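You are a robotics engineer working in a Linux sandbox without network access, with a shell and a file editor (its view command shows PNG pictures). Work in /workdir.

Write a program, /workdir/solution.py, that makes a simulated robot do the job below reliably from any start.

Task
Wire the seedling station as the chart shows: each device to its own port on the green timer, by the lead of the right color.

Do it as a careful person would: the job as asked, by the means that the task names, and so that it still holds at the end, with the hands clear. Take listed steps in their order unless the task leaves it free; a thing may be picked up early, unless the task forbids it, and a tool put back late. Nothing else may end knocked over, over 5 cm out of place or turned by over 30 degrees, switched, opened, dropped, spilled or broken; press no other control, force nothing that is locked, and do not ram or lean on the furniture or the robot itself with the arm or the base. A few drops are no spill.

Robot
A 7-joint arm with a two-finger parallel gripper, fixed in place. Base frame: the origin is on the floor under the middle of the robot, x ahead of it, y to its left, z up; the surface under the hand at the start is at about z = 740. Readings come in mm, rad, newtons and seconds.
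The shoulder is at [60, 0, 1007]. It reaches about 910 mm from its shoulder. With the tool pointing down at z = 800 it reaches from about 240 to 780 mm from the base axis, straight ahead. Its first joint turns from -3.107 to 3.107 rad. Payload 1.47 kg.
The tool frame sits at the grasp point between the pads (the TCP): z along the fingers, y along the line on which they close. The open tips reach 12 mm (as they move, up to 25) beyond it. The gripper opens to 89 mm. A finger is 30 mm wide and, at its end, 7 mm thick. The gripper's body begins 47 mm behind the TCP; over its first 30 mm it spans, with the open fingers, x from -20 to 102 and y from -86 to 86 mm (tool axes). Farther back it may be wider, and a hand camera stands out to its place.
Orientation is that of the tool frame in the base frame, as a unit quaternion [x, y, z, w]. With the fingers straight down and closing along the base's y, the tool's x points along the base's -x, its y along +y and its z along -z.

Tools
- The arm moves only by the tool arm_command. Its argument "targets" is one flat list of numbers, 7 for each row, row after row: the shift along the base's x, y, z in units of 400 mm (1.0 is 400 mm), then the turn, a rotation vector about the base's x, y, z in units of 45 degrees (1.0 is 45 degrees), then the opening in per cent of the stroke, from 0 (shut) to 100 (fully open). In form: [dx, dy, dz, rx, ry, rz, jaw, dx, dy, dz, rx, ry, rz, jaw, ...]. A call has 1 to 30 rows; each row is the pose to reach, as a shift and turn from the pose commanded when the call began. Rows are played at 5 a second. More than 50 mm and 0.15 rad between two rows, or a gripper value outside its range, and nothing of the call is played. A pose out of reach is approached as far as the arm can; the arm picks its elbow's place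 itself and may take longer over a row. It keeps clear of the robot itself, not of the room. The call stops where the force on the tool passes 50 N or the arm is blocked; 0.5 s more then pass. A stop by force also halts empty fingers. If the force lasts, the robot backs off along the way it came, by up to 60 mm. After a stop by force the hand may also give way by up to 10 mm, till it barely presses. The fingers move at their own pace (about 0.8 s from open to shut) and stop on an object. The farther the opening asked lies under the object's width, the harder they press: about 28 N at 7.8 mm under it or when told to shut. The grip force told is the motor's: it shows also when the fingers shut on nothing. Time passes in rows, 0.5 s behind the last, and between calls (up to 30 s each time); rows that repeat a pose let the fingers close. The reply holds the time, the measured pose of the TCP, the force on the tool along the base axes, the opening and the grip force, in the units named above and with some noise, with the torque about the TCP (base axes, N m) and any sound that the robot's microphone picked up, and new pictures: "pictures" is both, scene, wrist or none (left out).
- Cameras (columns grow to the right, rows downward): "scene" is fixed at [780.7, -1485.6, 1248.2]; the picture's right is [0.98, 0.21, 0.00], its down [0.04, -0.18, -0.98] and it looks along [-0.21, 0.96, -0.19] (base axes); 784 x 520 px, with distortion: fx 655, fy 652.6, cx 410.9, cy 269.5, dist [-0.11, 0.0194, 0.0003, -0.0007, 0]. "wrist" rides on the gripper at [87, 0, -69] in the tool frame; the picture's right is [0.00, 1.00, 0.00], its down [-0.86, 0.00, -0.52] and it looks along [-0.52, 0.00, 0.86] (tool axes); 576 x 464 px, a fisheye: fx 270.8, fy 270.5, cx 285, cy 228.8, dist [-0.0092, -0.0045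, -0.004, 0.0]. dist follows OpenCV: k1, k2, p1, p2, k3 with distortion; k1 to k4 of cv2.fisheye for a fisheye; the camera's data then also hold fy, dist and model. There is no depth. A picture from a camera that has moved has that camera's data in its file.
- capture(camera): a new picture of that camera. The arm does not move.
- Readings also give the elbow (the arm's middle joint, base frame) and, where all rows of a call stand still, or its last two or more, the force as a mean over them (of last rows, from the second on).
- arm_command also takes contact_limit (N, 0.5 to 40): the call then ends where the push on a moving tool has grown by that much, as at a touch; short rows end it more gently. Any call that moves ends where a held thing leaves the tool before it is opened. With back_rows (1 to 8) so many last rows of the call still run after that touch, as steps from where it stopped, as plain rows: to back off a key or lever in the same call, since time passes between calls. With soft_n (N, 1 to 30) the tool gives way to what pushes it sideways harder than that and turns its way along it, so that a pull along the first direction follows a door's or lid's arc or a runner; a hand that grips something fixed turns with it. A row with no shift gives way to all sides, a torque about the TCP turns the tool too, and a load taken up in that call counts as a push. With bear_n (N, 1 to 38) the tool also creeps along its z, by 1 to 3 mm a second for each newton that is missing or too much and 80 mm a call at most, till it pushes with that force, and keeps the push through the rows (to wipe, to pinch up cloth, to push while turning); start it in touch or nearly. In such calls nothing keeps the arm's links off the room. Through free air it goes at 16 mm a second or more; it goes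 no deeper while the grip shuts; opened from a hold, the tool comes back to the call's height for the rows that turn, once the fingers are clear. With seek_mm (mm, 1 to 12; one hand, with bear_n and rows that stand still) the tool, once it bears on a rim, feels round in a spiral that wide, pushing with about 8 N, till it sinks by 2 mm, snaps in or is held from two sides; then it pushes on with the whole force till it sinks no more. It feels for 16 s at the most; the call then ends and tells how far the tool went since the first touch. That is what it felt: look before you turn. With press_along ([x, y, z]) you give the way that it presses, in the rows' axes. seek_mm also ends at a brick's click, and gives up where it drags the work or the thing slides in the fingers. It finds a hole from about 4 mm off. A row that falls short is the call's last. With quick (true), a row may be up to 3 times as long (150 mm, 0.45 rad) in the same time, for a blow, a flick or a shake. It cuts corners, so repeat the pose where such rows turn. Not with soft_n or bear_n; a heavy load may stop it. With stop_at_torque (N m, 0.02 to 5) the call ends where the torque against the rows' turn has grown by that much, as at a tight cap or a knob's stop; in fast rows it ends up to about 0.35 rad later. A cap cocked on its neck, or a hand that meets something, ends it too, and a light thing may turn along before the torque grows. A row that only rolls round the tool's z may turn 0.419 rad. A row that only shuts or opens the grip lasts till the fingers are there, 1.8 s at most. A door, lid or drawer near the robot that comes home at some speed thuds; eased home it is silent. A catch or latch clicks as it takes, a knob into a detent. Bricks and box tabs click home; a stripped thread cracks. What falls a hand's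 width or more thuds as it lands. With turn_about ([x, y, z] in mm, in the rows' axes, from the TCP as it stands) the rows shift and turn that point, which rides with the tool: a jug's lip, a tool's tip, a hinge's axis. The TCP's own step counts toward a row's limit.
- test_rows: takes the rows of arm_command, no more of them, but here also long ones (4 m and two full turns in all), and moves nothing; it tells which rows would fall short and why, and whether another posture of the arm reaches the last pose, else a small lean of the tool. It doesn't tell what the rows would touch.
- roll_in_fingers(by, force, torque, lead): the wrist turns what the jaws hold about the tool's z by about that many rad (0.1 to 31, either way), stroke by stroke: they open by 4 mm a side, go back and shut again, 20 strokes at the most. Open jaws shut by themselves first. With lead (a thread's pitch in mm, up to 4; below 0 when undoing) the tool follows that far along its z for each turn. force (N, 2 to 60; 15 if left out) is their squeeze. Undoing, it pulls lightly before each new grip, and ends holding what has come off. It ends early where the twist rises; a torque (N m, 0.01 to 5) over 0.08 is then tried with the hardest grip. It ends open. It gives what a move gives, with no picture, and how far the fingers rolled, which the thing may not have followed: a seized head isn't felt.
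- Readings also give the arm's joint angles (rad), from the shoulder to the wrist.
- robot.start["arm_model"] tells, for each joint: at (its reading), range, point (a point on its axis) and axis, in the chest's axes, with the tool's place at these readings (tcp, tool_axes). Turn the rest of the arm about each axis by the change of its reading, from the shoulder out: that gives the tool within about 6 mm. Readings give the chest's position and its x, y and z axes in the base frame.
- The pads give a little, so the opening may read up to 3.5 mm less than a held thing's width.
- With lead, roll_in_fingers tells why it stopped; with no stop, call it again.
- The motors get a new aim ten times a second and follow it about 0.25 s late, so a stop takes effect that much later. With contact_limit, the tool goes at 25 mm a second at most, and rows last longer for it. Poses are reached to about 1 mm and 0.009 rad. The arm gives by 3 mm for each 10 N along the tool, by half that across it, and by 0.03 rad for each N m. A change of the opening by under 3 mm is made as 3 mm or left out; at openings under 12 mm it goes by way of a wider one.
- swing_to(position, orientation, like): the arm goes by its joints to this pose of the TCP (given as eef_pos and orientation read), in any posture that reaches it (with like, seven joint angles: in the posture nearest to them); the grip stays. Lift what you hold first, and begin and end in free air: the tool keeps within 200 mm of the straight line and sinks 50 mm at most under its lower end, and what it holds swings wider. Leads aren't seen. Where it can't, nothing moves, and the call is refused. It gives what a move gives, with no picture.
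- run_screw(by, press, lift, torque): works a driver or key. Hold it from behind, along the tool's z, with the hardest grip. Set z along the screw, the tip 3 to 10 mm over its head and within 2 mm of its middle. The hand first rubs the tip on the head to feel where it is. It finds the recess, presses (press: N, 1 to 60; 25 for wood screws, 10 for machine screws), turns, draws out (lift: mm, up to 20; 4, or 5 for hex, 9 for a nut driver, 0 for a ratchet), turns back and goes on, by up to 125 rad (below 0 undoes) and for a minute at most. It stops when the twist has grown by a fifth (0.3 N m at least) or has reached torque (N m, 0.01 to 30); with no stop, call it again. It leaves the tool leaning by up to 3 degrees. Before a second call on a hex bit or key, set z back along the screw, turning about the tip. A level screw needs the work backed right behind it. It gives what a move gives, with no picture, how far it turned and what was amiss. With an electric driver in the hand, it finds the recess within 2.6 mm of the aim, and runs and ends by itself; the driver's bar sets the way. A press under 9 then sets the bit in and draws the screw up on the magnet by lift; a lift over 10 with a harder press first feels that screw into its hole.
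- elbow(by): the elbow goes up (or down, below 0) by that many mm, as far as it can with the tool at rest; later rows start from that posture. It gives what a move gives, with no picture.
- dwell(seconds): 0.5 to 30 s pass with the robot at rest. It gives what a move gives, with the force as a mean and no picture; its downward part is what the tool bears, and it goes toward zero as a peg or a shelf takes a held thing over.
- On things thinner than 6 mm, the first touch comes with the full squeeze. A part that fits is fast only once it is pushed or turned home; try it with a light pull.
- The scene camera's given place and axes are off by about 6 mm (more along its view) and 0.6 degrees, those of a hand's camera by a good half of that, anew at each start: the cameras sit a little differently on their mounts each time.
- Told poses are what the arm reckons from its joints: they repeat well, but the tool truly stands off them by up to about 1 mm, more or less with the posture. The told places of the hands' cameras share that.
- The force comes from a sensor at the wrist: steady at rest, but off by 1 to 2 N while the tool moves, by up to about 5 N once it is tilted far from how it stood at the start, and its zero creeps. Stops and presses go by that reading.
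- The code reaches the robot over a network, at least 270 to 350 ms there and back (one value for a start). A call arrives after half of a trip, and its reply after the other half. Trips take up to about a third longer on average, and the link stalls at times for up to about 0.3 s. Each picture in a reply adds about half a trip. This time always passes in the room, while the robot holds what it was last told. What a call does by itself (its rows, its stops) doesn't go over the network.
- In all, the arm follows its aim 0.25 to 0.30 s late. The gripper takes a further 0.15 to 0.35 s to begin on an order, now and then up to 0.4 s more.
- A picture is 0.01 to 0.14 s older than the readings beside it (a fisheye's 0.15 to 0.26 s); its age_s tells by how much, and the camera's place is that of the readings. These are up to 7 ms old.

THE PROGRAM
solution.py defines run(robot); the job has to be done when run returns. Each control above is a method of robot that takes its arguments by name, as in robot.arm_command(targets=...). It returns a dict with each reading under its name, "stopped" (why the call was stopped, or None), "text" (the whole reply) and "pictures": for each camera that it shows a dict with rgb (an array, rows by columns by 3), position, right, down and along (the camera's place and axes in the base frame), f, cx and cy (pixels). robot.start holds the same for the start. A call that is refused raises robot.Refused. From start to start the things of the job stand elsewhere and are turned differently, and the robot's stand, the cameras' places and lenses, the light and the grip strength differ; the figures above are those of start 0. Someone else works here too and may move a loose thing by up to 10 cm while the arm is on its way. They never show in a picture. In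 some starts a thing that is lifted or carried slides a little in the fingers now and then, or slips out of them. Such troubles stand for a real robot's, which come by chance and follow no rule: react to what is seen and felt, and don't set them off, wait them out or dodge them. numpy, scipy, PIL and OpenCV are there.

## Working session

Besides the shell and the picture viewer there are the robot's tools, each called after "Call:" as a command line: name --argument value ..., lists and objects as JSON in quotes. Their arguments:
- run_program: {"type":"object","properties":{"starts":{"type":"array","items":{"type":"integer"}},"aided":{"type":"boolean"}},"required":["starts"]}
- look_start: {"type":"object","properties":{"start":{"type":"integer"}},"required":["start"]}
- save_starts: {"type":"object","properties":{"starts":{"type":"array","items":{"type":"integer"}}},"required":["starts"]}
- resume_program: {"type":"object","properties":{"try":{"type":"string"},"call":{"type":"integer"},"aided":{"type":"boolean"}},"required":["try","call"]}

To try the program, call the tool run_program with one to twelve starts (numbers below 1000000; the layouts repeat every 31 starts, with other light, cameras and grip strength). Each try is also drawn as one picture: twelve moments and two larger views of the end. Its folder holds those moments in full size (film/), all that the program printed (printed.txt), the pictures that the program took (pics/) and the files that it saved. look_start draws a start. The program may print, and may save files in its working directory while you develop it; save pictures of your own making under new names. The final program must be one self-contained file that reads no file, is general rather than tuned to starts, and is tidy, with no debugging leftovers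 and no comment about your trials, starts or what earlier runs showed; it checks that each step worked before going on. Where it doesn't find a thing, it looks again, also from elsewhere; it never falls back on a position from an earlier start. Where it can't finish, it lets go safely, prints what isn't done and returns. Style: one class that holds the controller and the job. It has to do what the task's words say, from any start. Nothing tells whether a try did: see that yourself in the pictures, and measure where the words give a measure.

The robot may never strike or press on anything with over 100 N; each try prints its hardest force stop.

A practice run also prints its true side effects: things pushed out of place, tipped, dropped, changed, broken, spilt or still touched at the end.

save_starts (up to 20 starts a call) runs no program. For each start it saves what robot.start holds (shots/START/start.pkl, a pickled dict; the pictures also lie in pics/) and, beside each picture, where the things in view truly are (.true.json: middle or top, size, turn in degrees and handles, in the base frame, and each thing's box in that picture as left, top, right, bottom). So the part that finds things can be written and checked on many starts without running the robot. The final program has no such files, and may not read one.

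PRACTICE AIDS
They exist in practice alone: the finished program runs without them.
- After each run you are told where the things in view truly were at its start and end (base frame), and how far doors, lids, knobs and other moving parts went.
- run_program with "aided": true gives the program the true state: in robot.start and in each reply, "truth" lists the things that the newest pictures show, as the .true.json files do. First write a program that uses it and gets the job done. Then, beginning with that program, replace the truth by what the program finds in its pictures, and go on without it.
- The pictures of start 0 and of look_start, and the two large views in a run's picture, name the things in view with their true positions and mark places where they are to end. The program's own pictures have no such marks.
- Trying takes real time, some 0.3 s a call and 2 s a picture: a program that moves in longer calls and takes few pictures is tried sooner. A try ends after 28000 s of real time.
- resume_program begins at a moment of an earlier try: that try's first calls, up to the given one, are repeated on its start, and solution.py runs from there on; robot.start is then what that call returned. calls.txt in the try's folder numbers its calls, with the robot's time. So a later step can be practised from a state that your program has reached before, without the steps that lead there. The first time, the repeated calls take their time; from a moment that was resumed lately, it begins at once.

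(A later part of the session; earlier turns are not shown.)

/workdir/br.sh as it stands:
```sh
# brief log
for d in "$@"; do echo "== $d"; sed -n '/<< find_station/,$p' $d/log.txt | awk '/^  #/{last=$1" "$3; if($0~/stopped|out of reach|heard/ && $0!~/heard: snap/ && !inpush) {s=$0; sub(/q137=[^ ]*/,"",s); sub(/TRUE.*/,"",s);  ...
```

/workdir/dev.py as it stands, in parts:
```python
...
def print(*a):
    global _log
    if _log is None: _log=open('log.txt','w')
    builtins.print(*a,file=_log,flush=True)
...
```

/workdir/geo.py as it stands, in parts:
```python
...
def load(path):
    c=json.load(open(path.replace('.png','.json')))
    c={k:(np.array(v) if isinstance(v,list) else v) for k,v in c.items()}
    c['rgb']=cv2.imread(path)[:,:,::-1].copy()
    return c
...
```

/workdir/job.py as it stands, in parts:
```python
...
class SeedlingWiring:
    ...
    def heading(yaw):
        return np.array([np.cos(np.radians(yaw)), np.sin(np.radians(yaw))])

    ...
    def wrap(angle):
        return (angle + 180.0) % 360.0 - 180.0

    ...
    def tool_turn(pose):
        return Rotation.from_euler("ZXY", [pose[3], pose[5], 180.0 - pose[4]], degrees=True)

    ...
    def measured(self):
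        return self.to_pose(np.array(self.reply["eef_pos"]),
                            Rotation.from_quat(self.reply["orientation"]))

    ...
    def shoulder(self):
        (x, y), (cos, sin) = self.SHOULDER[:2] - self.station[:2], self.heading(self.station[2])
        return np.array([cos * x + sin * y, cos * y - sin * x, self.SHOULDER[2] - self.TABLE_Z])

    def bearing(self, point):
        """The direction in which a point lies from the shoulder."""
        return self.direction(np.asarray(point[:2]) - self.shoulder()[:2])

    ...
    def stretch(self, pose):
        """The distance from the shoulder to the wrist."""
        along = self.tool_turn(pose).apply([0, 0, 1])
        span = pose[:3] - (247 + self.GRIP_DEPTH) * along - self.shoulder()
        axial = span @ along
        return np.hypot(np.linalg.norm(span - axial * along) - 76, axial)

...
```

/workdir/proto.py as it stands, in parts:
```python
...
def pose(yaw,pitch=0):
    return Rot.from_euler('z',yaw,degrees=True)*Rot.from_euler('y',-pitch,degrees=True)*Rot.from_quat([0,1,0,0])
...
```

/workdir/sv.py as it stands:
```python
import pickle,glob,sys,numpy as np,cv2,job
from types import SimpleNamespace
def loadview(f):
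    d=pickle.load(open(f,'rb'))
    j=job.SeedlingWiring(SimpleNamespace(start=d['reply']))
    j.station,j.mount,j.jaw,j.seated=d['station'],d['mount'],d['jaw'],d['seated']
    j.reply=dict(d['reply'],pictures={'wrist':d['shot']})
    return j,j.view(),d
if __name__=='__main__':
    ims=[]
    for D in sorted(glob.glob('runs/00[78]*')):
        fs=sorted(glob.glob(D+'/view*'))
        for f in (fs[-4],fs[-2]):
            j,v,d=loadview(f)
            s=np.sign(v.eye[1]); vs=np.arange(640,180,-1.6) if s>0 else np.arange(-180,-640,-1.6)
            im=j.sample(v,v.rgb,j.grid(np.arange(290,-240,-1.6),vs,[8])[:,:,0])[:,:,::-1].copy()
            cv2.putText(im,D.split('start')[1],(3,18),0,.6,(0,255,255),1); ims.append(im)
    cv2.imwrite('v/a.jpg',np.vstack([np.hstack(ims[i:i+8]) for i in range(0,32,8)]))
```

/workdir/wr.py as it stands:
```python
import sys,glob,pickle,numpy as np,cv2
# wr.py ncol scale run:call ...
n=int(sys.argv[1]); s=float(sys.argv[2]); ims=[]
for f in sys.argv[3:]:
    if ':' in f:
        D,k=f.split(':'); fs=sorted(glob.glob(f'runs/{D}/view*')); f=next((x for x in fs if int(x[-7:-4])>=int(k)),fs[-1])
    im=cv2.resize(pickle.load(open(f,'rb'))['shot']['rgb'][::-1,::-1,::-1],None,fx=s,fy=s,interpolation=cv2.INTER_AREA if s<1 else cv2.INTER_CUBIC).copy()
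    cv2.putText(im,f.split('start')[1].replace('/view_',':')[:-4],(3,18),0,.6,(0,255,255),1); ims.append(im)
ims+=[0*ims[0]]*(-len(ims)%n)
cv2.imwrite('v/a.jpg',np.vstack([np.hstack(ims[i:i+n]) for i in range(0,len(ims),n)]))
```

```bash
cd /workdir && python wr.py 3 1 012_start4:201 012_start4:182 012_start4:215 012_start4:251 012_start4:281 012_start4:310 && grep -E "^  #(251|268|281|28[2-5]|290|29[1-4]|302|30[3-6]|310) " runs/012_start4/log.txt | sed 's/q137=[^ ]*//; s/; the commanded.*//; s/ y\[.*//' | cut -c1-230
```

```text
  #251 arm_ t=663.8 at=[-46.7, 235.9, 39.8, 0.2, 10.2, -0.3] F=[-0.5, -0.1, 0.1] w=16.0  PIC TRUE r[-17,-78,40]/-0/90 r[-39,236,44]/-0/81
  #268 arm_ t=691.6 at=[-62.7, 236.7, 40.8, 0.1, 10.0, 0.1] F=[-0.2, -0.3, -0.1] w=16.0  PIC TRUE r[-17,-78,40]/-1/90 r[-56,237,45]/-0/80
  #281 arm_ t=728.2 at=[-107.4, 204.5, 66.6, -13.0, 10.1, 0.1] F=[-0.4, 0.0, 0.1] w=25.8  PIC TRUE r[-17,-78,40]/-0/90 r[-93,200,13]/-7/83
  #282 arm_ t=730.5 at=[-98.5, 200.5, 34.1, -8.7, 10.2, 0.0] F=[-0.4, -0.1, 0.3] w=25.8   
  #283 arm_ t=732.8 at=[-95.3, 199.9, 8.1, -8.7, 10.2, 0.0] F=[-0.3, 0.3, 0.1] w=25.8   
  #284 arm_ t=734.7 at=[-95.6, 199.9, 8.3, -8.7, 9.9, 0.1] F=[-0.4, 0.1, 0.2] w=22.1   
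  #285 arm_ t=736.4 at=[-95.6, 199.9, 8.2, -8.7, 9.9, 0.1] F=[-0.5, -0.1, 0.2] w=25.5   
  #290 arm_ t=747.9 at=[-91.6, 199.2, 65.4, -12.0, 0.1, -0.1] F=[-0.2, 0.1, -0.3] w=25.8  PIC TRUE r[-17,-78,40]/-0/90 r[-93,200,13]/-6/83
  #291 arm_ t=750.3 at=[-91.0, 199.5, 31.2, -9.5, -0.3, -0.1] F=[-0.4, 0.1, 0.2] w=25.8   
  #292 arm_ t=752.6 at=[-90.1, 199.7, 5.1, -8.9, 0.2, -0.2] F=[-0.6, -0.1, 0.6] w=25.8   
  #293 arm_ t=754.5 at=[-90.0, 199.7, 5.5, -8.9, 0.2, -0.2] F=[-0.5, -0.1, 0.6] w=22.4   
  #294 arm_ t=756.4 at=[-91.7, 199.2, 29.4, -8.9, -0.1, 0.4] F=[-0.6, -0.1, -0.1] w=22.4   
  #302 arm_ t=774.6 at=[-68.8, 220.6, 67.0, -27.2, 10.0, -0.1] F=[-0.3, -0.0, -0.1] w=32.0  PIC TRUE r[-17,-78,40]/-0/90 r[-56,212,13]/-19/84
  #303 arm_ t=776.7 at=[-62.9, 213.9, 33.9, -21.7, 9.9, 0.2] F=[-0.2, 0.1, 0.0] w=32.0   
  #304 arm_ t=779.0 at=[-57.9, 213.1, 8.3, -21.8, 9.9, 0.2] F=[-0.6, 0.1, 0.5] w=32.0   
  #305 arm_ t=780.9 at=[-58.0, 213.0, 8.4, -21.8, 9.9, 0.2] F=[-0.3, 0.2, 0.5] w=22.4   
  #306 arm_ t=782.6 at=[-58.0, 213.0, 8.3, -21.8, 9.9, 0.2] F=[-0.3, 0.2, 0.5] w=32.0   
  #310 arm_ t=793.7 at=[-70.4, 217.5, 67.1, -28.2, 9.8, -0.2] F=[-0.4, 0.1, 0.4] w=32.0  PIC TRUE r[-17,-78,40]/-0/90 r[-57,210,13]/-18/84
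```

View /workdir/v/a.jpg

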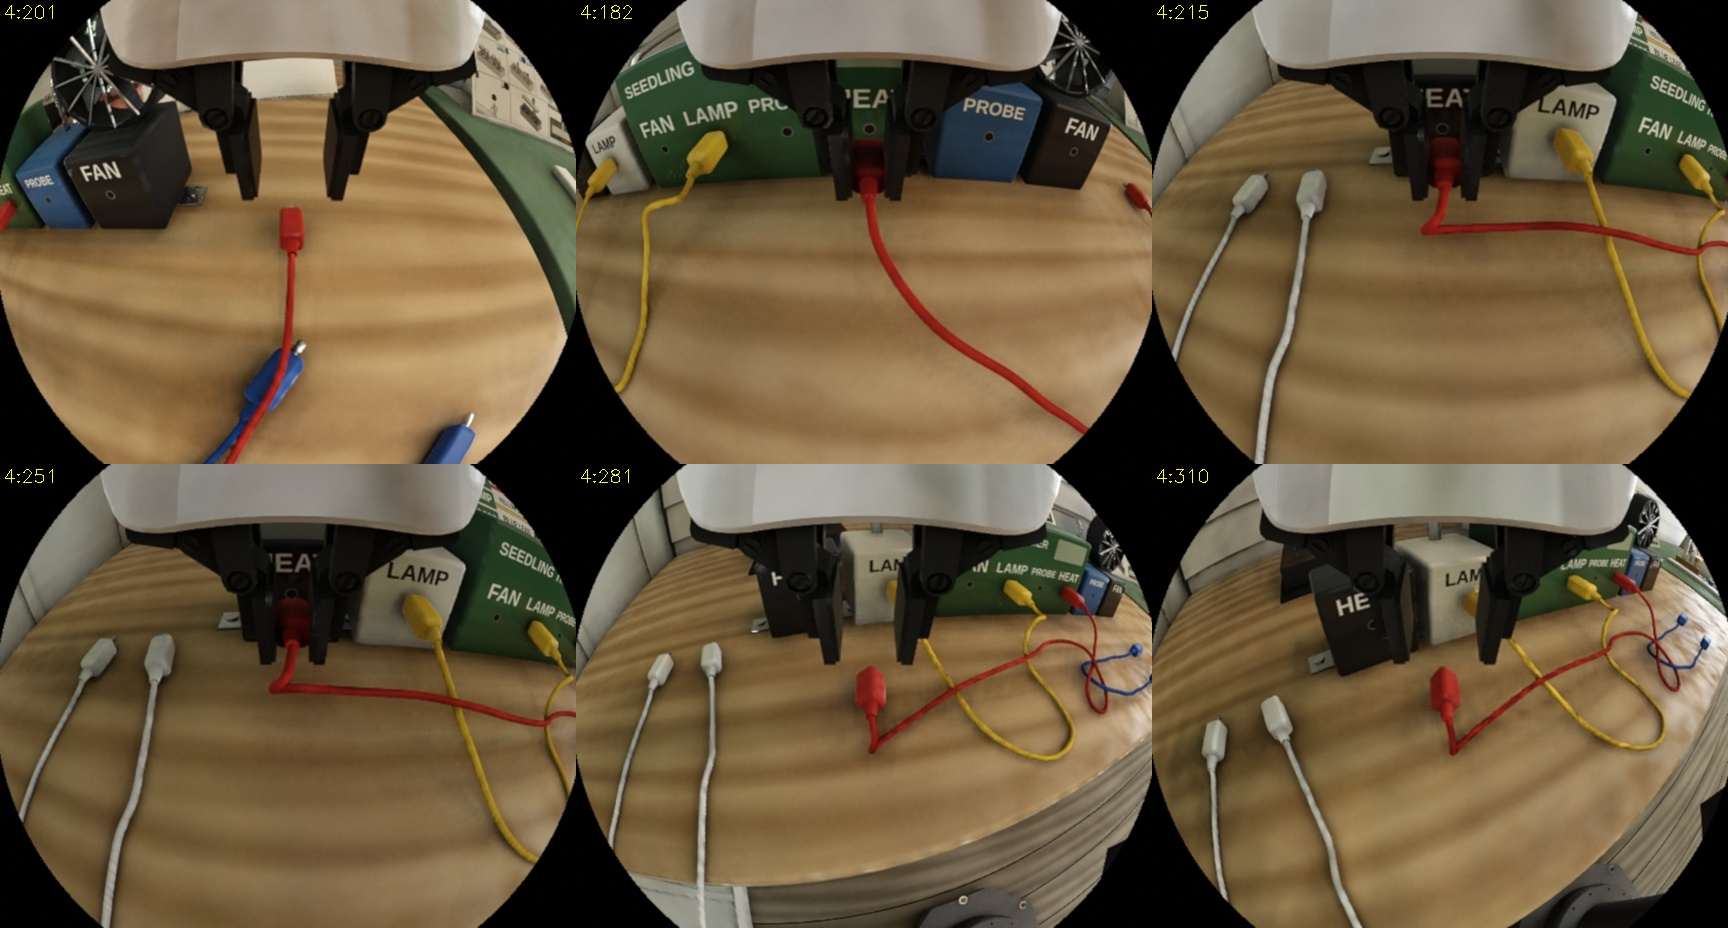

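```bash
cd /workdir && grep -E "^  #(251|264|265|266|267|27[5-9]|28[0-4]|29[5-7]|313|314|343|357|358|359|360|421|43[4-9]|44[0-9]|450) " runs/012_start10/log.txt | sed 's/q137=[^ ]*//; s/; the commanded.*//; s/ w\[.*//; s/r\[[^ ]* //g; s/y\[[^ ]* //g; s/arm_ t=[0-9.]* //' | cut -c1-250; python wr.py 3 1 012_start10:264 012_start10:278 012_start10:343 012_start10:357 012_start10:421 012_start10:447
```

```text
  #251 at=[-66.6, -188.5, 67.6, 67.8, 11.7, 0.0] F=[0.8, 0.1, -0.3] w=38.4  PIC TRUE b[-62,-175,8]/42/90 b[-16,-157,40]/-0/90
  #264 at=[-121.6, -176.6, 67.0, -100.7, 10.0, -0.0] F=[0.8, -0.3, -0.3] w=32.5  PIC TRUE b[-124,-193,10]/77/90 b[-16,-157,40]/-0/90
  #265 at=[-121.6, -183.8, 33.3, -99.0, 10.0, 0.1] F=[0.4, -0.2, 0.3] w=32.5   
  #266 at=[-121.6, -188.1, 8.5, -98.5, 10.2, -0.0] F=[0.6, -0.0, -0.1] w=32.5   
  #267 at=[-121.7, -188.1, 8.5, -98.5, 10.0, 0.0] F=[0.5, -0.0, 0.1] w=16.0   
  #275 at=[-52.4, -26.2, 69.2, -0.0, 10.1, 0.0] F=[0.4, -0.2, -0.3] w=16.0   
  #276 at=[-52.4, -26.1, 69.2, -0.0, 10.1, 0.0] F=[0.3, -0.3, -0.5] w=16.0   
  #277 at=[-46.5, -25.8, 40.7, 0.1, 9.9, -0.0] F=[0.3, -0.1, -0.1] w=16.0   
  #278 at=[-46.6, -25.9, 41.0, 0.1, 10.0, -0.1] F=[0.2, -0.1, -0.0] w=16.0  PIC TRUE b[-41,-25,40]/144/90 b[-16,-157,40]/-1/90
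  #279 at=[-31.2, -25.9, 40.7, 0.1, 10.0, -0.1] F=[0.1, -0.1, 0.1] w=16.0   stopped in row 8: the force on the tool changed by as much as was asked
  #280 at=[-31.2, -26.0, 40.7, 0.1, 10.0, -0.1] F=[0.2, -0.1, 0.0] w=16.0   
  #281 at=[-29.2, -26.4, 40.6, -0.1, 9.9, -0.0] F=[-2.1, -1.3, 0.8] w=16.0   
  #282 at=[-28.3, -26.5, 40.7, 0.1, 9.6, 0.0] F=[-3.9, -0.8, 0.1] w=16.0   
  #283 at=[-27.4, -26.6, 40.9, 0.1, 9.4, -0.1] F=[-5.5, -0.1, -0.5] w=16.0   
  #284 at=[-26.0, -26.6, 40.7, 0.1, 9.7, 0.1] F=[-9.0, -0.9, 1.1] w=16.0   
  #295 at=[-24.5, -26.5, 41.0, 0.1, 9.6, 0.0] F=[-3.9, 0.4, 2.8] w=16.0   
  #296 at=[-57.6, -26.4, 39.9, -0.1, 9.7, -0.0] F=[0.3, 0.1, -0.1] w=16.0   
  #297 at=[-57.5, -26.3, 39.9, -0.1, 9.7, -0.0] F=[0.4, 0.0, -0.1] w=16.0  PIC TRUE b[-52,-26,39]/114/90 b[-16,-157,40]/-1/90
  #313 at=[-52.3, -25.8, 69.4, 0.1, 9.8, 0.0] F=[0.3, 0.3, 0.0] w=16.0   
  #314 at=[-47.4, -26.5, 39.5, 0.1, 9.8, 0.0] F=[0.3, -0.0, -0.2] w=16.0   
  #343 at=[-110.5, -97.1, 67.6, -11.4, 9.9, -0.0] F=[0.7, -0.1, -0.5] w=32.5  PIC TRUE b[-93,-100,8]/-24/90 b[-16,-157,40]/-1/90
  #357 at=[-47.1, -25.9, 40.8, 0.2, 10.0, -0.1] F=[0.3, -0.1, -0.1] w=16.0  PIC TRUE b[-41,-25,40]/4/90 b[-16,-157,40]/-1/90
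  #358 at=[-27.8, -26.6, 41.2, 0.1, 10.1, 0.0] F=[2.6, -0.1, -1.0] w=16.0   stopped in row 9: the force on the tool changed by as much as was asked
  #359 at=[-28.0, -26.6, 41.2, 0.2, 10.1, 0.0] F=[2.9, -0.1, -1.1] w=16.0   
  #360 at=[-27.9, -26.5, 41.2, -0.0, 10.0, 0.3] F=[-2.4, -0.8, 1.6] w=16.0   
  #421 at=[-109.4, -96.4, 67.8, -12.2, 9.9, -0.2] F=[0.7, -0.1, -0.3] w=32.5  PIC TRUE b[-95,-100,8]/-24/90 b[-16,-157,40]/-1/90
  #434 at=[-46.9, -25.8, 40.3, 0.2, 10.6, 0.4] F=[0.0, 0.0, -0.3] w=16.0   
  #435 at=[-47.5, -25.4, 40.9, 0.3, 9.9, -0.0] F=[0.1, -0.0, -0.2] w=16.0  PIC TRUE b[-42,-25,40]/140/90 b[-16,-157,40]/-1/90
  #436 at=[-27.5, -26.4, 40.5, -0.2, 10.1, 0.1] F=[2.8, 0.1, -1.2] w=16.0   stopped in row 9: the force on the tool changed by as much as was asked
  #437 at=[-27.5, -26.5, 40.5, -0.2, 10.1, 0.1] F=[3.0, -0.0, -1.3] w=16.0   
  #438 at=[-27.5, -26.4, 40.7, -0.2, 9.9, -0.0] F=[-2.7, -0.9, 1.8] w=16.0   
  #439 at=[-27.5, -26.4, 40.6, -0.2, 9.8, -0.2] F=[-5.4, -0.1, 1.2] w=16.0   
  #440 at=[-26.2, -27.1, 40.7, 0.3, 9.9, -0.0] F=[-8.3, -0.6, 1.2] w=16.0   
  #441 at=[-24.4, -26.5, 40.8, -0.0, 9.9, 0.1] F=[-7.4, 0.5, -0.9] w=16.0   
  #442 at=[-22.3, -26.4, 40.8, -0.0, 9.9, 0.1] F=[-7.9, 0.5, -1.6] w=16.0   heard: snap
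  #443 at=[-22.1, -26.4, 40.5, -0.2, 10.4, -0.2] F=[3.5, -1.0, -2.8] w=16.0   
  #444 at=[-22.1, -26.4, 40.5, -0.2, 10.4, -0.2] F=[0.0, -0.1, -0.2] w=27.6   
  #445 at=[-34.3, -26.3, 99.7, -0.3, 10.5, -0.2] F=[-0.1, -1.3, -1.1] w=27.6   
  #446 at=[-42.0, 43.8, 107.3, 2.7, 3.3, -3.3] F=[-0.6, -7.3, 0.1] w=27.2   stops so far: 1, the hardest at 62 N | stopped in row 6: the force on the tool passed its limit at 62 N (the readings are from after the stop)
  #447 at=[-42.9, 42.8, 107.6, 2.8, 3.4, -3.1] F=[-0.5, -5.9, -0.0] w=27.6  PIC stops so far: 1, the hardest at 62 N | TRUE b[-16,-25,40]/7/90 b[-16,-155,40]/-6/89
  #448 at=[-59.1, 182.9, 171.5, 10.2, 0.3, 0.3] F=[0.7, -0.4, 0.0] w=27.6   stops so far: 1, the hardest at 62 N
  #449 at=[-59.6, 184.0, 171.7, 10.2, 0.3, 0.4] F=[0.3, 0.1, 0.1] w=88.7  PIC stops so far: 1, the hardest at 62 N | TRUE b[-16,-26,39]/-46/92 b[-17,-158,40]/4/91
  #450 at=[61.2, 448.5, 66.7, 21.8, 20.1, 0.1] F=[0.2, 0.4, -0.2] w=31.5  PIC stops so far: 1, the hardest at 62 N | TRUE b[-16,-26,39]/-46/92 b[-17,-158,40]/4/91
```

View /workdir/v/a.jpg

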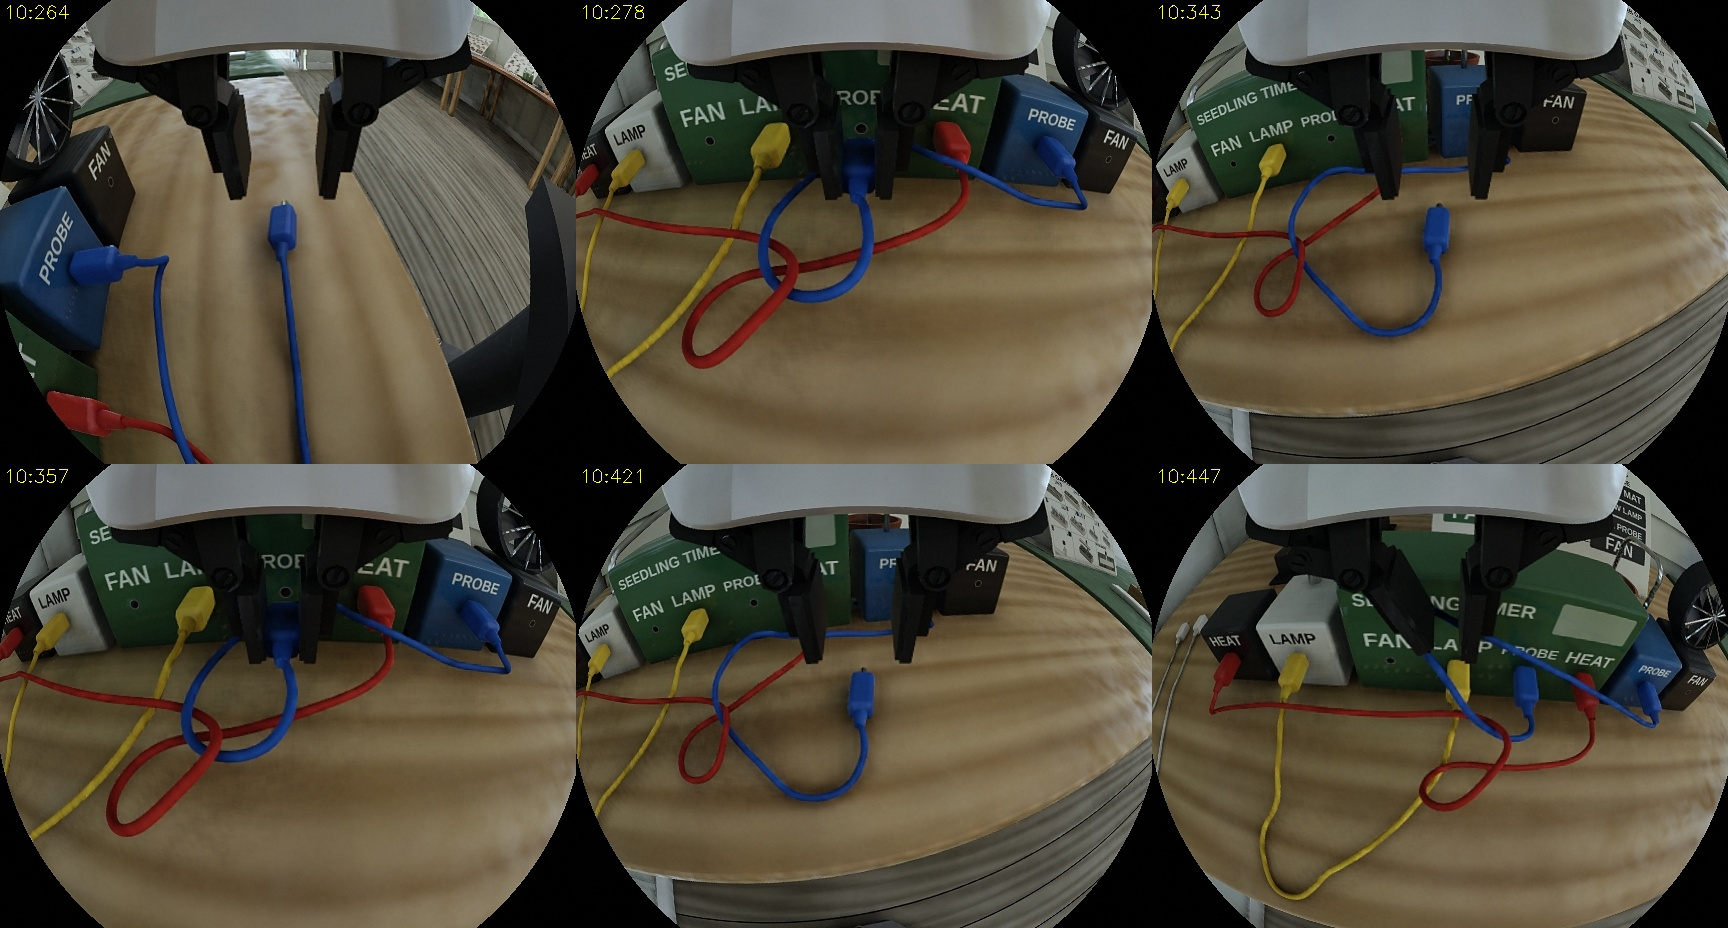

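```bash
cd /workdir && python br.py runs/012_start0 runs/012_start2 runs/012_start21 runs/012_start20 runs/012_start22 | grep -v "^{" | cut -c1-200
```

```text
== runs/012_start0

#8 x2 (yellow,cord,[-13,340,4,160,0,0],22,c8.3p[92,290,330],m0.81 s0.35,118,to,[-75,400,150]) 
#22 x2 (yellow,direct,[20,333,8,326,10,0],32,c0.9p[25,329,326],m0.83 s0.23)  plug_in=True
#53 x2 (yellow,direct,[42,344,8,11,10,0],32,c1.1p[48,346,11],m0.83 s0.23)  plug_in=True
#86 x2 (redp[104,-360,5,2,0,0],26,c8.0p[104,-360,2],m0.87 s0.34,0,to,[75,-400,2]) 
#98 x2 (redp[74,-400,5,1,0,0],26,c7.9p[74,-400,1],m0.87 s0.34,0,to,[0,-450,1]) 
#110 x2 (redp[0,-451,5,-1,0,0],26,c7.6p[0,-451,-1],m0.87 s0.33,0,to,[-50,-475,-1]) 
#122 x2 (red,direct,[-47,-489,8,328,10,0],32,c6.8p[-41,-492,328],m0.83 s0.25)  plug_in=True
#155 x2 (redp[117,-314,9,-6,0,12],26,c8.0p[99,-312,-6],m0.85 s0.34,0,to,[100,-400,-6]) 
#167 x2 (red,direct,[75,-393,8,333,10,0],32,c0.6p[80,-396,333],m0.83 s0.24)  plug_in=True
#198 x2 (blue,direct,[63,-461,8,29,10,0],32,c0.3p[68,-458,29],m0.85 s0.26)  plug_in=True
#229 x2 (blue,direct,[-73,-378,8,310,10,0],32,c0.3p[-69,-383,310],m0.83 s0.22)  plug_in=True
#258 x2 (white,direct,[-69,296,8,75,10,0],32,c0.8p[-68,302,75],m0.86 s0.21)  plug_in=True
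#289 x2 (white,direct,[-85,340,8,66,10,0],32,c0.3p[-82,345,66],m0.85 s0.21)  plug_in=True
== runs/012_start2

#8 x2 (yellow,cord,[-23,337,4,344,0,0],22,c8.1p[102,335,11],m0.73 s0.27,129,to,[-175,350,342]) 
#21 x2 (yellowp[-38,341,5,20,0,0],26,c7.9p[-38,341,20],m0.84 s0.32,0,to,[-75,375,381]) 
#33 x2 (yellowp[-69,379,5,235,0,0],26,c8.1p[-69,379,55],m0.78 s0.37,0,to,[0,475,236]) 
#45 x2 (yellowp[1,473,5,47,0,0],26,c7.4p[1,473,47],m0.81 s0.32,0,to,[-50,500,407]) 
#57 x2 (yellow,direct,[-55,492,8,52,10,0],32,c2.8p[-51,497,52],m0.82 s0.26)  plug_in=True
#88 x2 (yellow,direct,[-49,315,8,93,10,0],32,c0.9p[-49,321,93],m0.83 s0.22)  plug_in=True
#120 x2 (red,cord,[5,-365,4,34,0,0],22,c8.5p[123,-276,339],m0.81 s0.28,162,to,[-100,-450,35]) 
#133 x2 (redp[41,-371,5,338,0,0],26,c9.5p[24,-365,338],m0.74 s0.17,0,to,[-75,-350,-21]) 
#145 x2 (redp[-53,-300,5,17,0,0],26,c7.9p[-53,-300,17],m0.82 s0.25,0,to,[-50,-250,18]) 
#157 x2 (red,direct,[-57,-251,8,18,10,0],32,c4.5p[-51,-249,18],m0.83 s0.15)  plug_in=True
#189 x2 (redp[47,-324,11,437,24,0],38,c9.7p[47,-324,282],m0.81 s0.25,0,to,[-100,-375,77]) 
#202 x2 (red,direct,[-98,-376,8,237,10,0],32,c0.7p[-101,-381,237],m0.80 s0.23)  plug_in=True
#234 x2 (blue,direct,[101,-413,8,349,10,0],32,c0.3p[107,-415,349],m0.84 s0.23)  plug_in=True
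#266 x2 (blue,direct,[-102,-371,8,299,10,0],32,c0.3p[-99,-377,299],m0.83 s0.23)  plug_in=True
#297 x2 (white,direct,[176,340,9,-4,15,0],21,c3.3p[182,339,-4],m0.87 s0.23)  plug_in=True
#331 x2 (white,direct,[162,373,8,34,10,0],32,c1.1p[167,377,34],m0.85 s0.22)  plug_in=True
== runs/012_start21

#8 x2 (yellowp[53,331,7,187,0,6],26,c7.1p[53,331,7],m0.81 s0.39,0,to,[100,350,187]) 
#21 x2 (yellow,direct,[92,346,8,17,10,0],32,c0.7p[98,348,17],m0.83 s0.23)  plug_in=True
#51 x2 (yellow,direct,[-81,340,8,46,10,0],32,c0.4p[-77,344,46],m0.83 s0.25)  plug_in=True
#83 x2 (redp[128,-363,6,-4,6,0],26,c8.6p[128,-363,-4],m0.85 s0.29,0,to,[100,-400,-4]) 
#95 x2 (redp[97,-400,6,-5,6,0],26,c7.8p[97,-400,-5],m0.85 s0.28,0,to,[50,-425,-5]) 
#107 x2 (redp[49,-425,5,-6,0,0],26,c7.5p[49,-425,-6],m0.85 s0.32,0,to,[25,-475,-6]) 
#119 x2 (red,direct,[21,-474,8,339,10,0],32,c6.7p[26,-476,339],m0.84 s0.25)  plug_in=True
#149 x2 (redp[129,-315,10,-3,6,12],26,c7.4p[129,-315,-3],m0.84 s0.28,0,to,[125,-375,-3]) 
#161 x2 (red,direct,[118,-373,8,343,10,0],32,c0.9p[123,-375,343],m0.84 s0.23)  plug_in=True
#189 x2 (blue,cord,[60,-489,7,280,10,0],22,c11.1p[220,-387,25],m0.77 s0.23,197,to,[-75,-425,252]) 
#204 x2 (blue,direct,[103,-385,8,-2,10,0],32,c0.3p[109,-386,-2],m0.88 s0.26)  plug_in=True
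#235 x2 (blue,direct,[-88,-366,8,306,10,0],32,c0.3p[-85,-371,306],m0.83 s0.24)  plug_in=True
#267 x2 (white,direct,[138,428,10,26,20,0],32,c1.3p[144,431,26],m0.85 s0.19)  plug_in=True
#298 x2 (white,direct,[63,434,8,52,10,0],32,c0.4p[66,439,52],m0.84 s0.22)  [#304 plug_in [-69,426,70,51,10,-0]F[-0,0,-0] w15.9 stops so far: 1 | stopped in row 7: the arm was blocked (arm near the rob
#325 x2 (white,direct,[-76,347,8,48,10,0],32,c0.3p[-72,352,48],m0.84 s0.24)  plug_in=True
== runs/012_start20

#8 x2 (yellow,direct,[128,309,8,330,10,0],32,c0.9p[134,306,330],m0.83 s0.25)  plug_in=True
#37 x2 (yellow,direct,[-14,319,10,12,20,0],32,c2.7p[-9,320,12],m0.84 s0.19)  plug_in=True
#67 x2 (red,cord,[-42,-362,4,18,0,0],22,c8.5p[143,-295,13],m0.83 s0.30,199,to,[-150,-450,28]) 
#83 x2 (redp[8,-319,11,8,24,0],26,c7.8p[26,-316,8],m0.83 s0.13,0,to,[-50,-300,9]) 
#95 x2 (red,direct,[-37,-297,8,11,10,0],32,c0.6p[-31,-295,11],m0.84 s0.25)  plug_in=True
#123 x2 (red,direct,[9,-354,8,340,10,0],32,c1.5p[15,-356,340],m0.84 s0.25)  plug_in=True
#153 x2 (blue,direct,[50,-419,8,345,10,0],32,c0.3p[55,-420,345],m0.85 s0.26)  plug_in=True
#183 x2 (blue,direct,[-107,-371,8,298,10,0],32,c0.2p[-104,-376,298],m0.84 s0.24)  plug_in=True
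#212 x2 (white,direct,[37,411,8,11,10,0],32,c0.3p[43,412,11],m0.84 s0.26)  plug_in=True
#243 x2 (white,direct,[-26,434,8,43,10,0],32,c0.2p[-22,438,43],m0.84 s0.22)  plug_in=True
== runs/012_start22

#8 x2 (yellowp[120,346,5,205,0,0],26,c7.9p[120,346,25],m0.81 s0.40,0,to,[75,375,206]) 
#20 x2 (yellowp[84,382,5,220,0,0],26,c7.6p[84,382,40],m0.82 s0.41,0,to,[50,425,221]) 
#32 x2 (yellowp[53,425,5,61,0,0],26,c7.6p[53,425,61],m0.83 s0.31,0,to,[0,425,61]) 
#44 x2 (yellow,direct,[4,427,8,80,10,0],32,c6.9p[5,433,80],m0.84 s0.28)  plug_in=True
#72 x2 (yellowp[139,303,5,204,0,0],26,c6.7p[139,303,24],m0.81 s0.41,0,to,[100,375,205]) 
#85 x2 (yellow,direct,[96,373,8,32,10,0],32,c0.5p[102,376,32],m0.84 s0.26)  plug_in=True
#115 x2 (red,cord,[-41,-328,4,178,0,0],22,c9.2p[124,-270,-10],m0.84 s0.29,186,to,[-100,-500,209]) 
#131 x4 (red,cord,[-71,-475,4,40,0,0],22,c9.0p[45,-350,264],m0.73 s0.02,178,to,[-200,-350,-9]) 
#147 x2 (red,direct,[-30,-337,8,316,10,0],26,c1.6p[-25,-341,316],m0.82 s0.21)  plug_in=True
#179 x2 (red,direct,[-74,-365,8,285,10,0],32,c0.4p[-73,-371,285],m0.83 s0.22)  plug_in=True
#210 x2 (blue,direct,[20,-399,8,2,10,0],32,c0.2p[26,-398,2],m0.85 s0.24)  plug_in=True
#241 x2 (blue,direct,[-94,-365,8,304,10,0],32,c0.4p[-91,-370,304],m0.83 s0.24)  plug_in=True
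#273 x2 (whitep[190,409,11,508,-18,-6],26,c8.9p[190,409,328],m0.83 s0.30,0,to,[125,375,148]) 
#287 x2 (whitep[126,373,5,326,0,0],26,c7.5p[126,373,326],m0.83 s0.30,0,to,[125,325,327]) 
#299 x2 (whitep[124,325,5,319,0,0],26,c7.9p[124,325,319],m0.81 s0.21,0,to,[125,275,319]) 
#311 x2 (white,cord,[-0,510,4,0,0,0],22,c9.1p[215,448,328],m0.83 s0.31,228,to,[-200,550,363]) 
#324 x2 (white,direct,[-13,397,8,329,10,0],32,c0.5p[-8,394,329],m0.81 s0.25)  plug_in=True
#352 x2 (white,direct,[-27,470,8,54,10,0],32,c0.2p[-23,475,54],m0.83 s0.20)  plug_in=True
```

```bash
cd /workdir && cat > t5.py <<'E'
import glob,re,sys,numpy as np
for d in sorted(glob.glob('runs/012*')):
    L=open(d+'/log.txt').read().split('\n'); out=[];cur=None
    for l in L:
        if l.startswith('>> push_home'): cur=[]
        elif l.startswith('<< push_home'):
            us=[c[0] for c in cur]; 
            out.append(f"{'' if 'True' in l else 'X'}{us[0]:.0f}>{us[-1]:.0f}/{-min(c[1] for c in cur):.0f}N/{len(cur)}"); cur=None
        elif cur is not None and l.startswith('  #'):
            m=re.search(r'at=(\[.*?\]) F=(\[.*?\])',l); cur.append((eval(m[1])[0],eval(m[2])[0]))
    print(d[5:],' '.join(out))
E
python t5.py; python - <<'E'
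import pickle,glob,numpy as np
from sv import loadview
out=[]
for D in sorted(glob.glob('runs/00[78]*'),key=lambda s:int(s.split('start')[1])):
    j,v,d=loadview(sorted(glob.glob(D+'/view*'))[-1]); out.append(f"{D.split('start')[1]}:{j.shoulder()[:2].round().astype(int).tolist()}".replace(' ',''))
print(' '.join(out))
s=pickle.load(open('shots/0/start.pkl','rb')); print(s['arm_model'])
E
```

```text
012_start0 -31>-22/20N/11 -33>-23/22N/12 -31>-21/22N/11 -31>-22/18N/11 -30>-21/18N/11 -28>-22/13N/9 -32>-24/19N/11 -29>-23/13N/9
012_start10 -30>-21/18N/11 -28>-20/18N/11 -32>-22/21N/11 -30>-22/12N/10 -31>-23/20N/11 X-31>-24/36N/17 X-30>-25/36N/14 X-28>-25/36N/15 X-31>-24/38N/15 -28>-22/8N/8 -31>-22/12N/9 -30>-21/16N/10
012_start16 -30>-21/21N/12 -28>-22/14N/9 -32>-26/23N/12 -30>-22/17N/11 -32>-23/14N/9 -30>-22/14N/9 -29>-20/25N/13
012_start2 -30>-22/19N/11 -33>-23/26N/13 -29>-22/29N/13 -32>-23/25N/12 -28>-21/15N/10 -31>-22/21N/11 -31>-22/23N/12 -30>-21/25N/12
012_start20 -31>-24/16N/10 -33>-24/10N/9 -33>-25/13N/9 -32>-23/16N/10 -28>-22/12N/8 -31>-24/14N/9 -29>-21/22N/12 -31>-22/24N/12
012_start21 -29>-20/19N/11 -33>-24/22N/12 -32>-23/18N/11 -30>-22/13N/9 -29>-21/19N/11 -30>-22/19N/10 -29>-20/19N/11 -30>-22/17N/10
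012_start22 -33>-26/12N/9 -30>-20/19N/11 -32>-23/22N/12 -31>-22/13N/10 -32>-22/10N/9 -32>-24/20N/12 -28>-22/14N/9 -31>-23/12N/9
012_start4 -28>-20/16N/10 -32>-23/18N/10 -32>-23/22N/11 X-31>-27/37N/16 X-31>-28/37N/15 -28>-23/11N/8 -32>-25/11N/9 -31>-23/16N/10 -31>-22/24N/12
0:[-498,-71] 1:[-497,28] 2:[-379,69] 4:[-497,-72] 5:[-547,28] 10:[-497,-72] 14:[-498,78] 16:[-497,-22] 17:[-380,121] 19:[-598,77] 20:[-380,69] 21:[-497,-21] 22:[-378,-80] 25:[-447,-22] 26:[-448,-72] 29:[-448,-75]
{'at': [1.11631, -0.47595, 0.00401, 2.18149, 0.0014, 1.43571, -2.02214], 'range': [[-3.05433, 3.05433], [-2.02458, 2.05949], [-3.05433, 3.05433], [-0.05236, 3.15905], [-3.05433, 3.05433], [-1.65806, 3.10669], [-3.05433, 3.05433]], 'point': [[60.0, 0.0, 0.0], [60.0, 0.0, 0.0], [1.1, -120.6, 260.4], [21.4, -78.6, 284.5], [173.8, 236.3, 315.3], [173.8, 236.3, 315.3], [206.9, 304.7, 218.3]], 'axis': [[0.0, 0.0, 1.0], [-0.8985, 0.439, 0.0], [-0.2011, -0.4116, 0.8889], [-0.9, 0.4358, -0.0019], [0.4321, 0.8918, -0.1344], [-0.9, 0.436, -0.0004], [0.0005, 0.0, -1.0]], 'slides': [False, False, False, False, False, False, False], 'tcp': [207.0, 304.7, 68.5], 'tool_axes': [[-1.0, -0.0001, -0.0005], [-0.0001, 1.0, 0.0], [0.0005, 0.0, -1.0]]}
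```

```bash
cd /workdir && grep -h -E "^  #(30[2-7]) " runs/012_start21/log.txt | cut -c1-420;  grep -h -E "^  #(9[3-7]) " runs/012_start10/log.txt | cut -c1-420; grep -h -E "^  #(10[1-3]) " runs/012_start16/log.txt | cut -c1-420; grep -h -o -E "(out of reach|blocked).*" runs/01[12]*/log.txt | sed 's/TRUE.*//; s/row [0-9]*//g; s/[0-9]* mm//g' | cut -c1-200 | sort | uniq -c | sort -rn | head
```

```text
  #302 arm_ t=815.8 at=[56.3, 426.4, 68.7, 51.9, 9.9, -0.1] F=[-0.3, 0.4, 0.1] w=15.9 q137=1.7,-0.4,2.7  
  #303 arm_ t=816.9 at=[56.6, 426.2, 68.5, 51.9, 10.0, -0.0] F=[-0.3, 0.4, 0.1] w=15.9 q137=1.7,-0.4,2.7  
  #304 arm_ t=823.4 at=[-69.2, 426.7, 70.4, 51.9, 10.0, -0.0] F=[-0.4, 0.4, -0.4] w=15.9 q137=2.0,-0.5,2.8  stops so far: 1 | stopped in row 7: the arm was blocked (arm near the robot's body); the commanded pose is now the measured one
  #305 arm_ t=825.2 at=[-19.6, 427.0, 69.9, 51.9, 10.0, -0.0] F=[0.0, 0.4, 0.1] w=15.9 q137=1.9,-0.5,2.7  stops so far: 1
  #306 arm_ t=830.1 at=[-30.4, 412.7, 168.2, 51.8, 10.0, -0.0] F=[-0.4, 0.4, -0.2] w=15.9 q137=2.0,-0.5,2.8  stops so far: 1
  #307 arm_ t=831.3 at=[-29.9, 413.7, 169.3, 51.9, 10.0, -0.0] F=[0.1, 0.4, -0.1] w=15.9 q137=2.0,-0.5,2.8  stops so far: 1
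  #93 arm_ t=257.3 at=[86.5, 364.4, 68.6, 41.1, 10.1, 0.0] F=[0.0, 0.1, 0.1] w=16.0 q137=1.5,-0.2,3.0  
  #94 arm_ t=258.4 at=[88.1, 365.4, 69.8, 41.1, 10.1, 0.1] F=[-0.1, 0.2, 0.0] w=16.0 q137=1.5,-0.2,3.0  
  #95 arm_ t=266.8 at=[-101.3, 365.0, 69.3, 41.2, 10.1, 0.1] F=[0.1, 0.3, 0.1] w=16.0 q137=2.0,-0.4,3.1  out of reach, approached as far as the arm can: row 9 (row 9: the arm would meet the robot's body; short by 19.0 mm and 0.0 rad)
  #96 arm_ t=268.4 at=[-51.4, 365.6, 69.0, 41.2, 10.2, 0.2] F=[0.1, 0.6, 0.0] w=16.0 q137=2.0,-0.5,3.0  
  #97 arm_ t=273.4 at=[-64.7, 352.1, 168.6, 41.2, 10.1, 0.1] F=[0.2, 0.4, -0.1] w=16.0 q137=2.0,-0.6,3.0  
  #101 arm_ t=289.8 at=[103.6, -340.4, 67.6, -27.0, -0.2, 24.0] F=[-0.3, -0.2, -0.8] w=26.4 q137=0.1,0.1,2.8 PIC TRUE r[137,-276,8]/-27/90 r[115,-318,8]/-27/90 b[201,-419,8]/-39/90 b[171,-456,8]/-39/90
  #102 arm_ t=297.6 at=[-120.1, 315.0, 110.4, 39.4, 0.1, 0.1] F=[0.3, -0.8, 0.5] w=26.4 q137=-0.7,2.2,2.9  out of reach, approached as far as the arm can: row 25 (row 25: the arm would meet the robot's body; short by 28.0 mm and 0.052 rad)
  #103 arm_ t=298.8 at=[-120.2, 315.0, 110.3, 39.4, 0.2, 0.1] F=[0.3, -1.0, 0.5] w=26.4 q137=-0.7,2.2,2.9 PIC TRUE r[137,-276,8]/-27/90 r[115,-318,8]/-27/90 y[-15,26,40]/-0/90 y[-16,157,40]/-0/90 b[201,-419,8]/-39/90 b[171,-456,8]/-39/90 w[150,463,8]/-12/90
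     93 out of reach, approached as far as the arm can: 
     17 out of reach, approached as far as the arm can:  | stops so far: 2, the hardest at 74 N
      3 out of reach, approached as far as the arm can:  | stops so far: 1
      1 out of reach, approached as far as the arm can:  (: the arm would meet the robot's body; short by 6. and 0.0 rad) | 
      1 out of reach, approached as far as the arm can:  (: the arm would meet the robot's body; short by 28. and 0.052 rad)
      1 out of reach, approached as far as the arm can:  (: the arm would meet the robot's body; short by 19. and 0.0 rad)
      1 out of reach, approached as far as the arm can:  (: joint 7 at its end (1 is at the shoulder); short by 7. and 0.017 rad) | stops so far: 1
      1 out of reach, approached as far as the arm can:  (: joint 1, 7 at its end (1 is at the shoulder); short by 35. and 0.122 rad) | 
      1 out of reach, approached as far as the arm can:  (: joint 1, 7 at its end (1 is at the shoulder); short by 25. and 0.087 rad) | 
      1 out of reach, approached as far as the arm can:  (: joint 1, 7 at its end (1 is at the shoulder); short by 22. and 0.087 rad) | 
```

View /workdir/runs/012_start21/film.png

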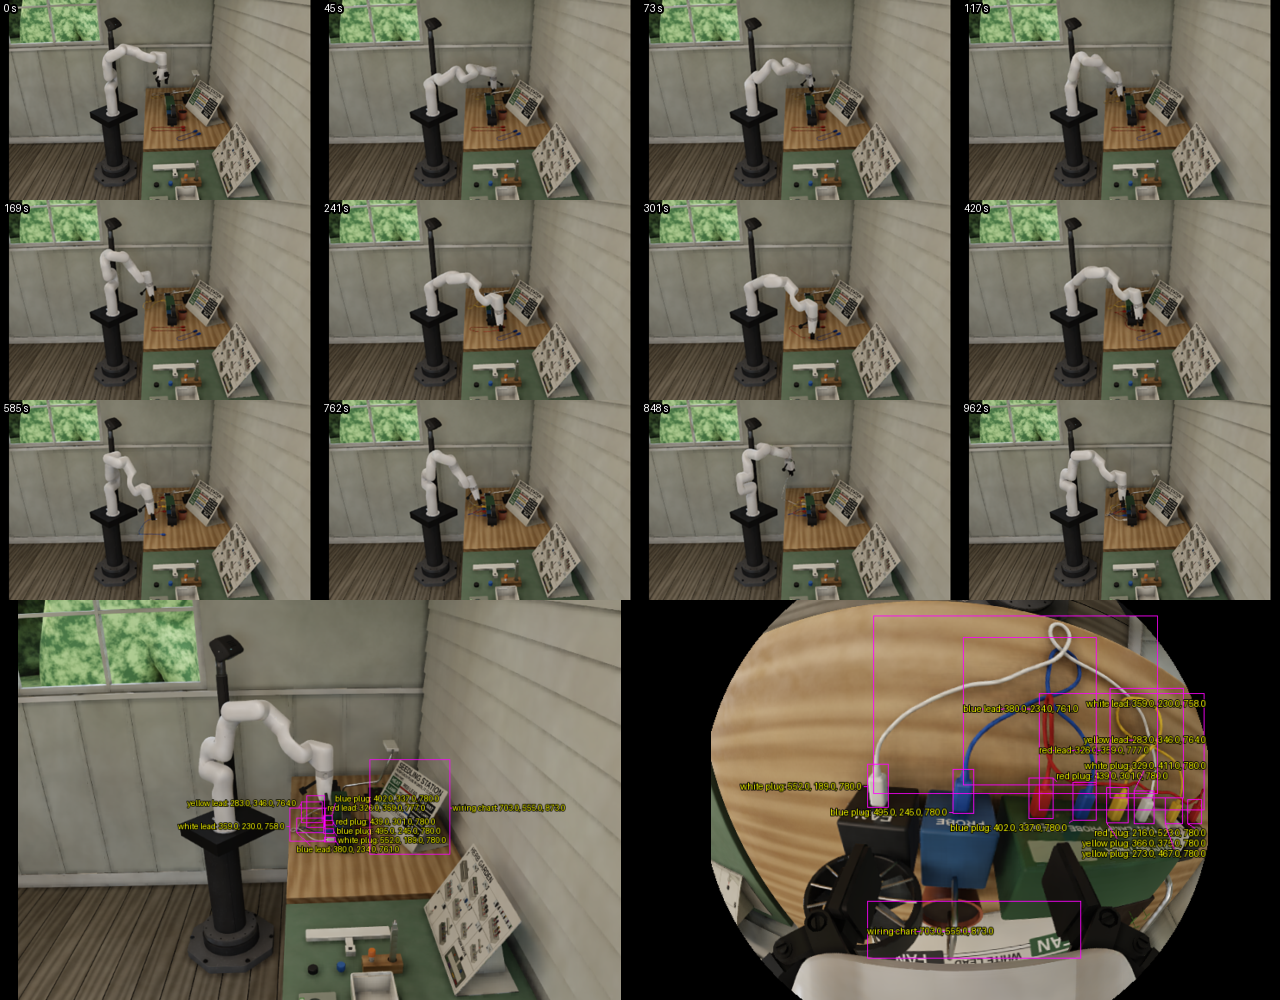

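```bash
cd /workdir && grep -h -E "^  #(20[4-9]|21[0-6]) " runs/012_start10/log.txt | sed 's/q137=[^ ]*//; s/; the commanded.*//; s/ w\[.*//; s/r\[[^ ]* //g; s/y\[[^ ]* //g; s/arm_ t=[0-9.]* //' | cut -c1-200
cat > t6.py <<'E'
import glob,pickle,numpy as np
from sv import loadview
def offset(j,pose):
    axes=j.tool_turn(pose).as_matrix()
    span=pose[:3]-(247+j.GRIP_DEPTH)*axes[:,2]-j.shoulder()
    D=np.clip(j.stretch(pose),100,648)
    bend=np.degrees(np.arccos((351**2+D*D-298**2)/(702*D)))+13
    flat=np.hypot(*span[:2])
    cos,sin=j.heading(np.degrees(np.arctan2(span[2],flat-60))-bend)
    x,y,_=np.r_[cos*span[:2]/flat,sin]@axes
    return np.degrees(np.arctan2(y,-x))
R=[]
for f in glob.glob('runs/01[12]*/view_*.pkl'):
    j,v,d=loadview(f)
    if not j.station.any(): continue
    p=j.measured(); q=d['reply']['joint angles']
    true=180-np.degrees(q[6])
    R.append((p[4],p[5],q[1],q[2],j.wrap(true-(p[3]-j.bearing(p))),j.wrap(true+offset(j,p)),j.wrap(true-offset(j,p)),j.wrap(true)))
R=np.array(R); np.save('/tmp/R.npy',R)
ok=abs(R[:,3])<0.08
for name,m in (('flat',ok&(abs(R[:,0])<1)&(abs(R[:,1])<1)),('tilt',ok&(abs(R[:,0])>5)),('roll',(abs(R[:,1])>5))):
    print(name,m.sum(),R[m,4:7].mean(0).round(1),R[m,4:7].std(0).round(1))
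print(R[abs(R[:,1])>5].round(1)[:25])
E
python t6.py
```

```text
  #204 at=[-57.2, -179.5, 66.4, -29.1, 5.8, 0.3] F=[0.6, -0.2, -0.3] w=50.7  PIC TRUE b[-52,-182,8]/-81/90 b[-104,-173,8]/-82/90
  #205 at=[-55.0, -180.4, 32.3, -31.3, 6.2, 0.1] F=[0.1, -0.1, 0.1] w=50.7   
  #206 at=[-52.8, -182.4, 7.0, -31.3, 6.1, 0.1] F=[0.4, 0.1, 0.1] w=50.7   
  #207 at=[-52.7, -182.1, 7.4, -31.3, 6.1, 0.2] F=[0.6, 0.3, 0.6] w=16.0   
  #208 at=[-55.3, -179.6, 29.3, -31.4, 5.7, 0.0] F=[0.4, 0.1, -0.2] w=16.0   
  #209 at=[-65.0, -203.5, 29.9, -31.0, 6.3, -0.3] F=[0.4, 0.1, -0.2] w=16.0   
  #210 at=[-74.4, -224.9, 29.5, -30.9, 5.7, 0.2] F=[0.4, 0.4, -0.2] w=16.0   
  #211 at=[-74.3, -225.2, 8.0, -30.9, 5.7, 0.1] F=[0.4, 0.1, 0.5] w=16.0   
  #212 at=[-74.6, -225.1, 7.8, -31.5, 5.7, 0.1] F=[0.4, 0.0, 0.2] w=30.0   
  #213 at=[-80.2, -221.5, 67.5, -31.6, 5.7, 0.1] F=[0.4, 0.2, -0.1] w=30.0   
  #214 at=[-59.8, -180.6, 170.6, -33.2, 0.2, -0.1] F=[0.6, -0.1, -0.1] w=30.0   heard: thud
  #215 at=[-59.6, -180.5, 170.6, -33.7, 0.1, -0.0] F=[0.4, -0.0, -0.0] w=88.7  PIC TRUE b[-81,-173,8]/-76/90 b[-122,-172,8]/-78/90
  #216 at=[-126.1, -156.0, 67.1, -79.0, 9.9, -0.1] F=[0.7, -0.4, -0.4] w=31.5  PIC TRUE b[-81,-173,8]/-76/90 b[-122,-172,8]/-78/90
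flat 100 [ 0.1  0.1 -2. ] [ 0.8  0.8 54.9]
tilt 53 [ -1.3   0.1 -31. ] [ 9.3  1.8 73.6]
roll 9 [  6.8   0.2 -31.3] [12.3 10.2 79.4]
[[-1.780e+01 -5.800e+00  1.200e+00 -1.000e+00  9.100e+00  2.500e+01
  -1.546e+02  1.152e+02]
 [-5.600e+00  2.420e+01  1.000e+00 -2.000e-01 -1.100e+01  4.600e+00
  -7.300e+01  1.458e+02]
 [ 5.800e+00  1.190e+01  1.000e+00 -2.000e-01  1.310e+01  2.800e+00
   6.840e+01  3.560e+01]
 [-1.000e-01  6.100e+00  9.000e-01  5.000e-01 -1.480e+01 -9.900e+00
  -6.950e+01  1.403e+02]
 [-1.000e-01  1.190e+01  9.000e-01  1.000e-01  6.700e+00 -2.500e+00
   4.880e+01  2.310e+01]
 [-3.000e-01  5.900e+00  1.000e+00 -0.000e+00  4.600e+00  7.000e-01
   5.750e+01  2.910e+01]
 [ 1.800e+01 -1.190e+01  9.000e-01  4.000e-01  9.600e+00 -1.250e+01
  -1.147e+02  1.164e+02]
 [-2.000e-01  2.400e+01  1.000e+00  1.000e-01  1.590e+01 -2.800e+00
   3.660e+01  1.690e+01]
 [ 2.400e+01 -1.750e+01  9.000e-01  1.000e-01  2.770e+01 -3.900e+00
  -8.150e+01  1.373e+02]]
```

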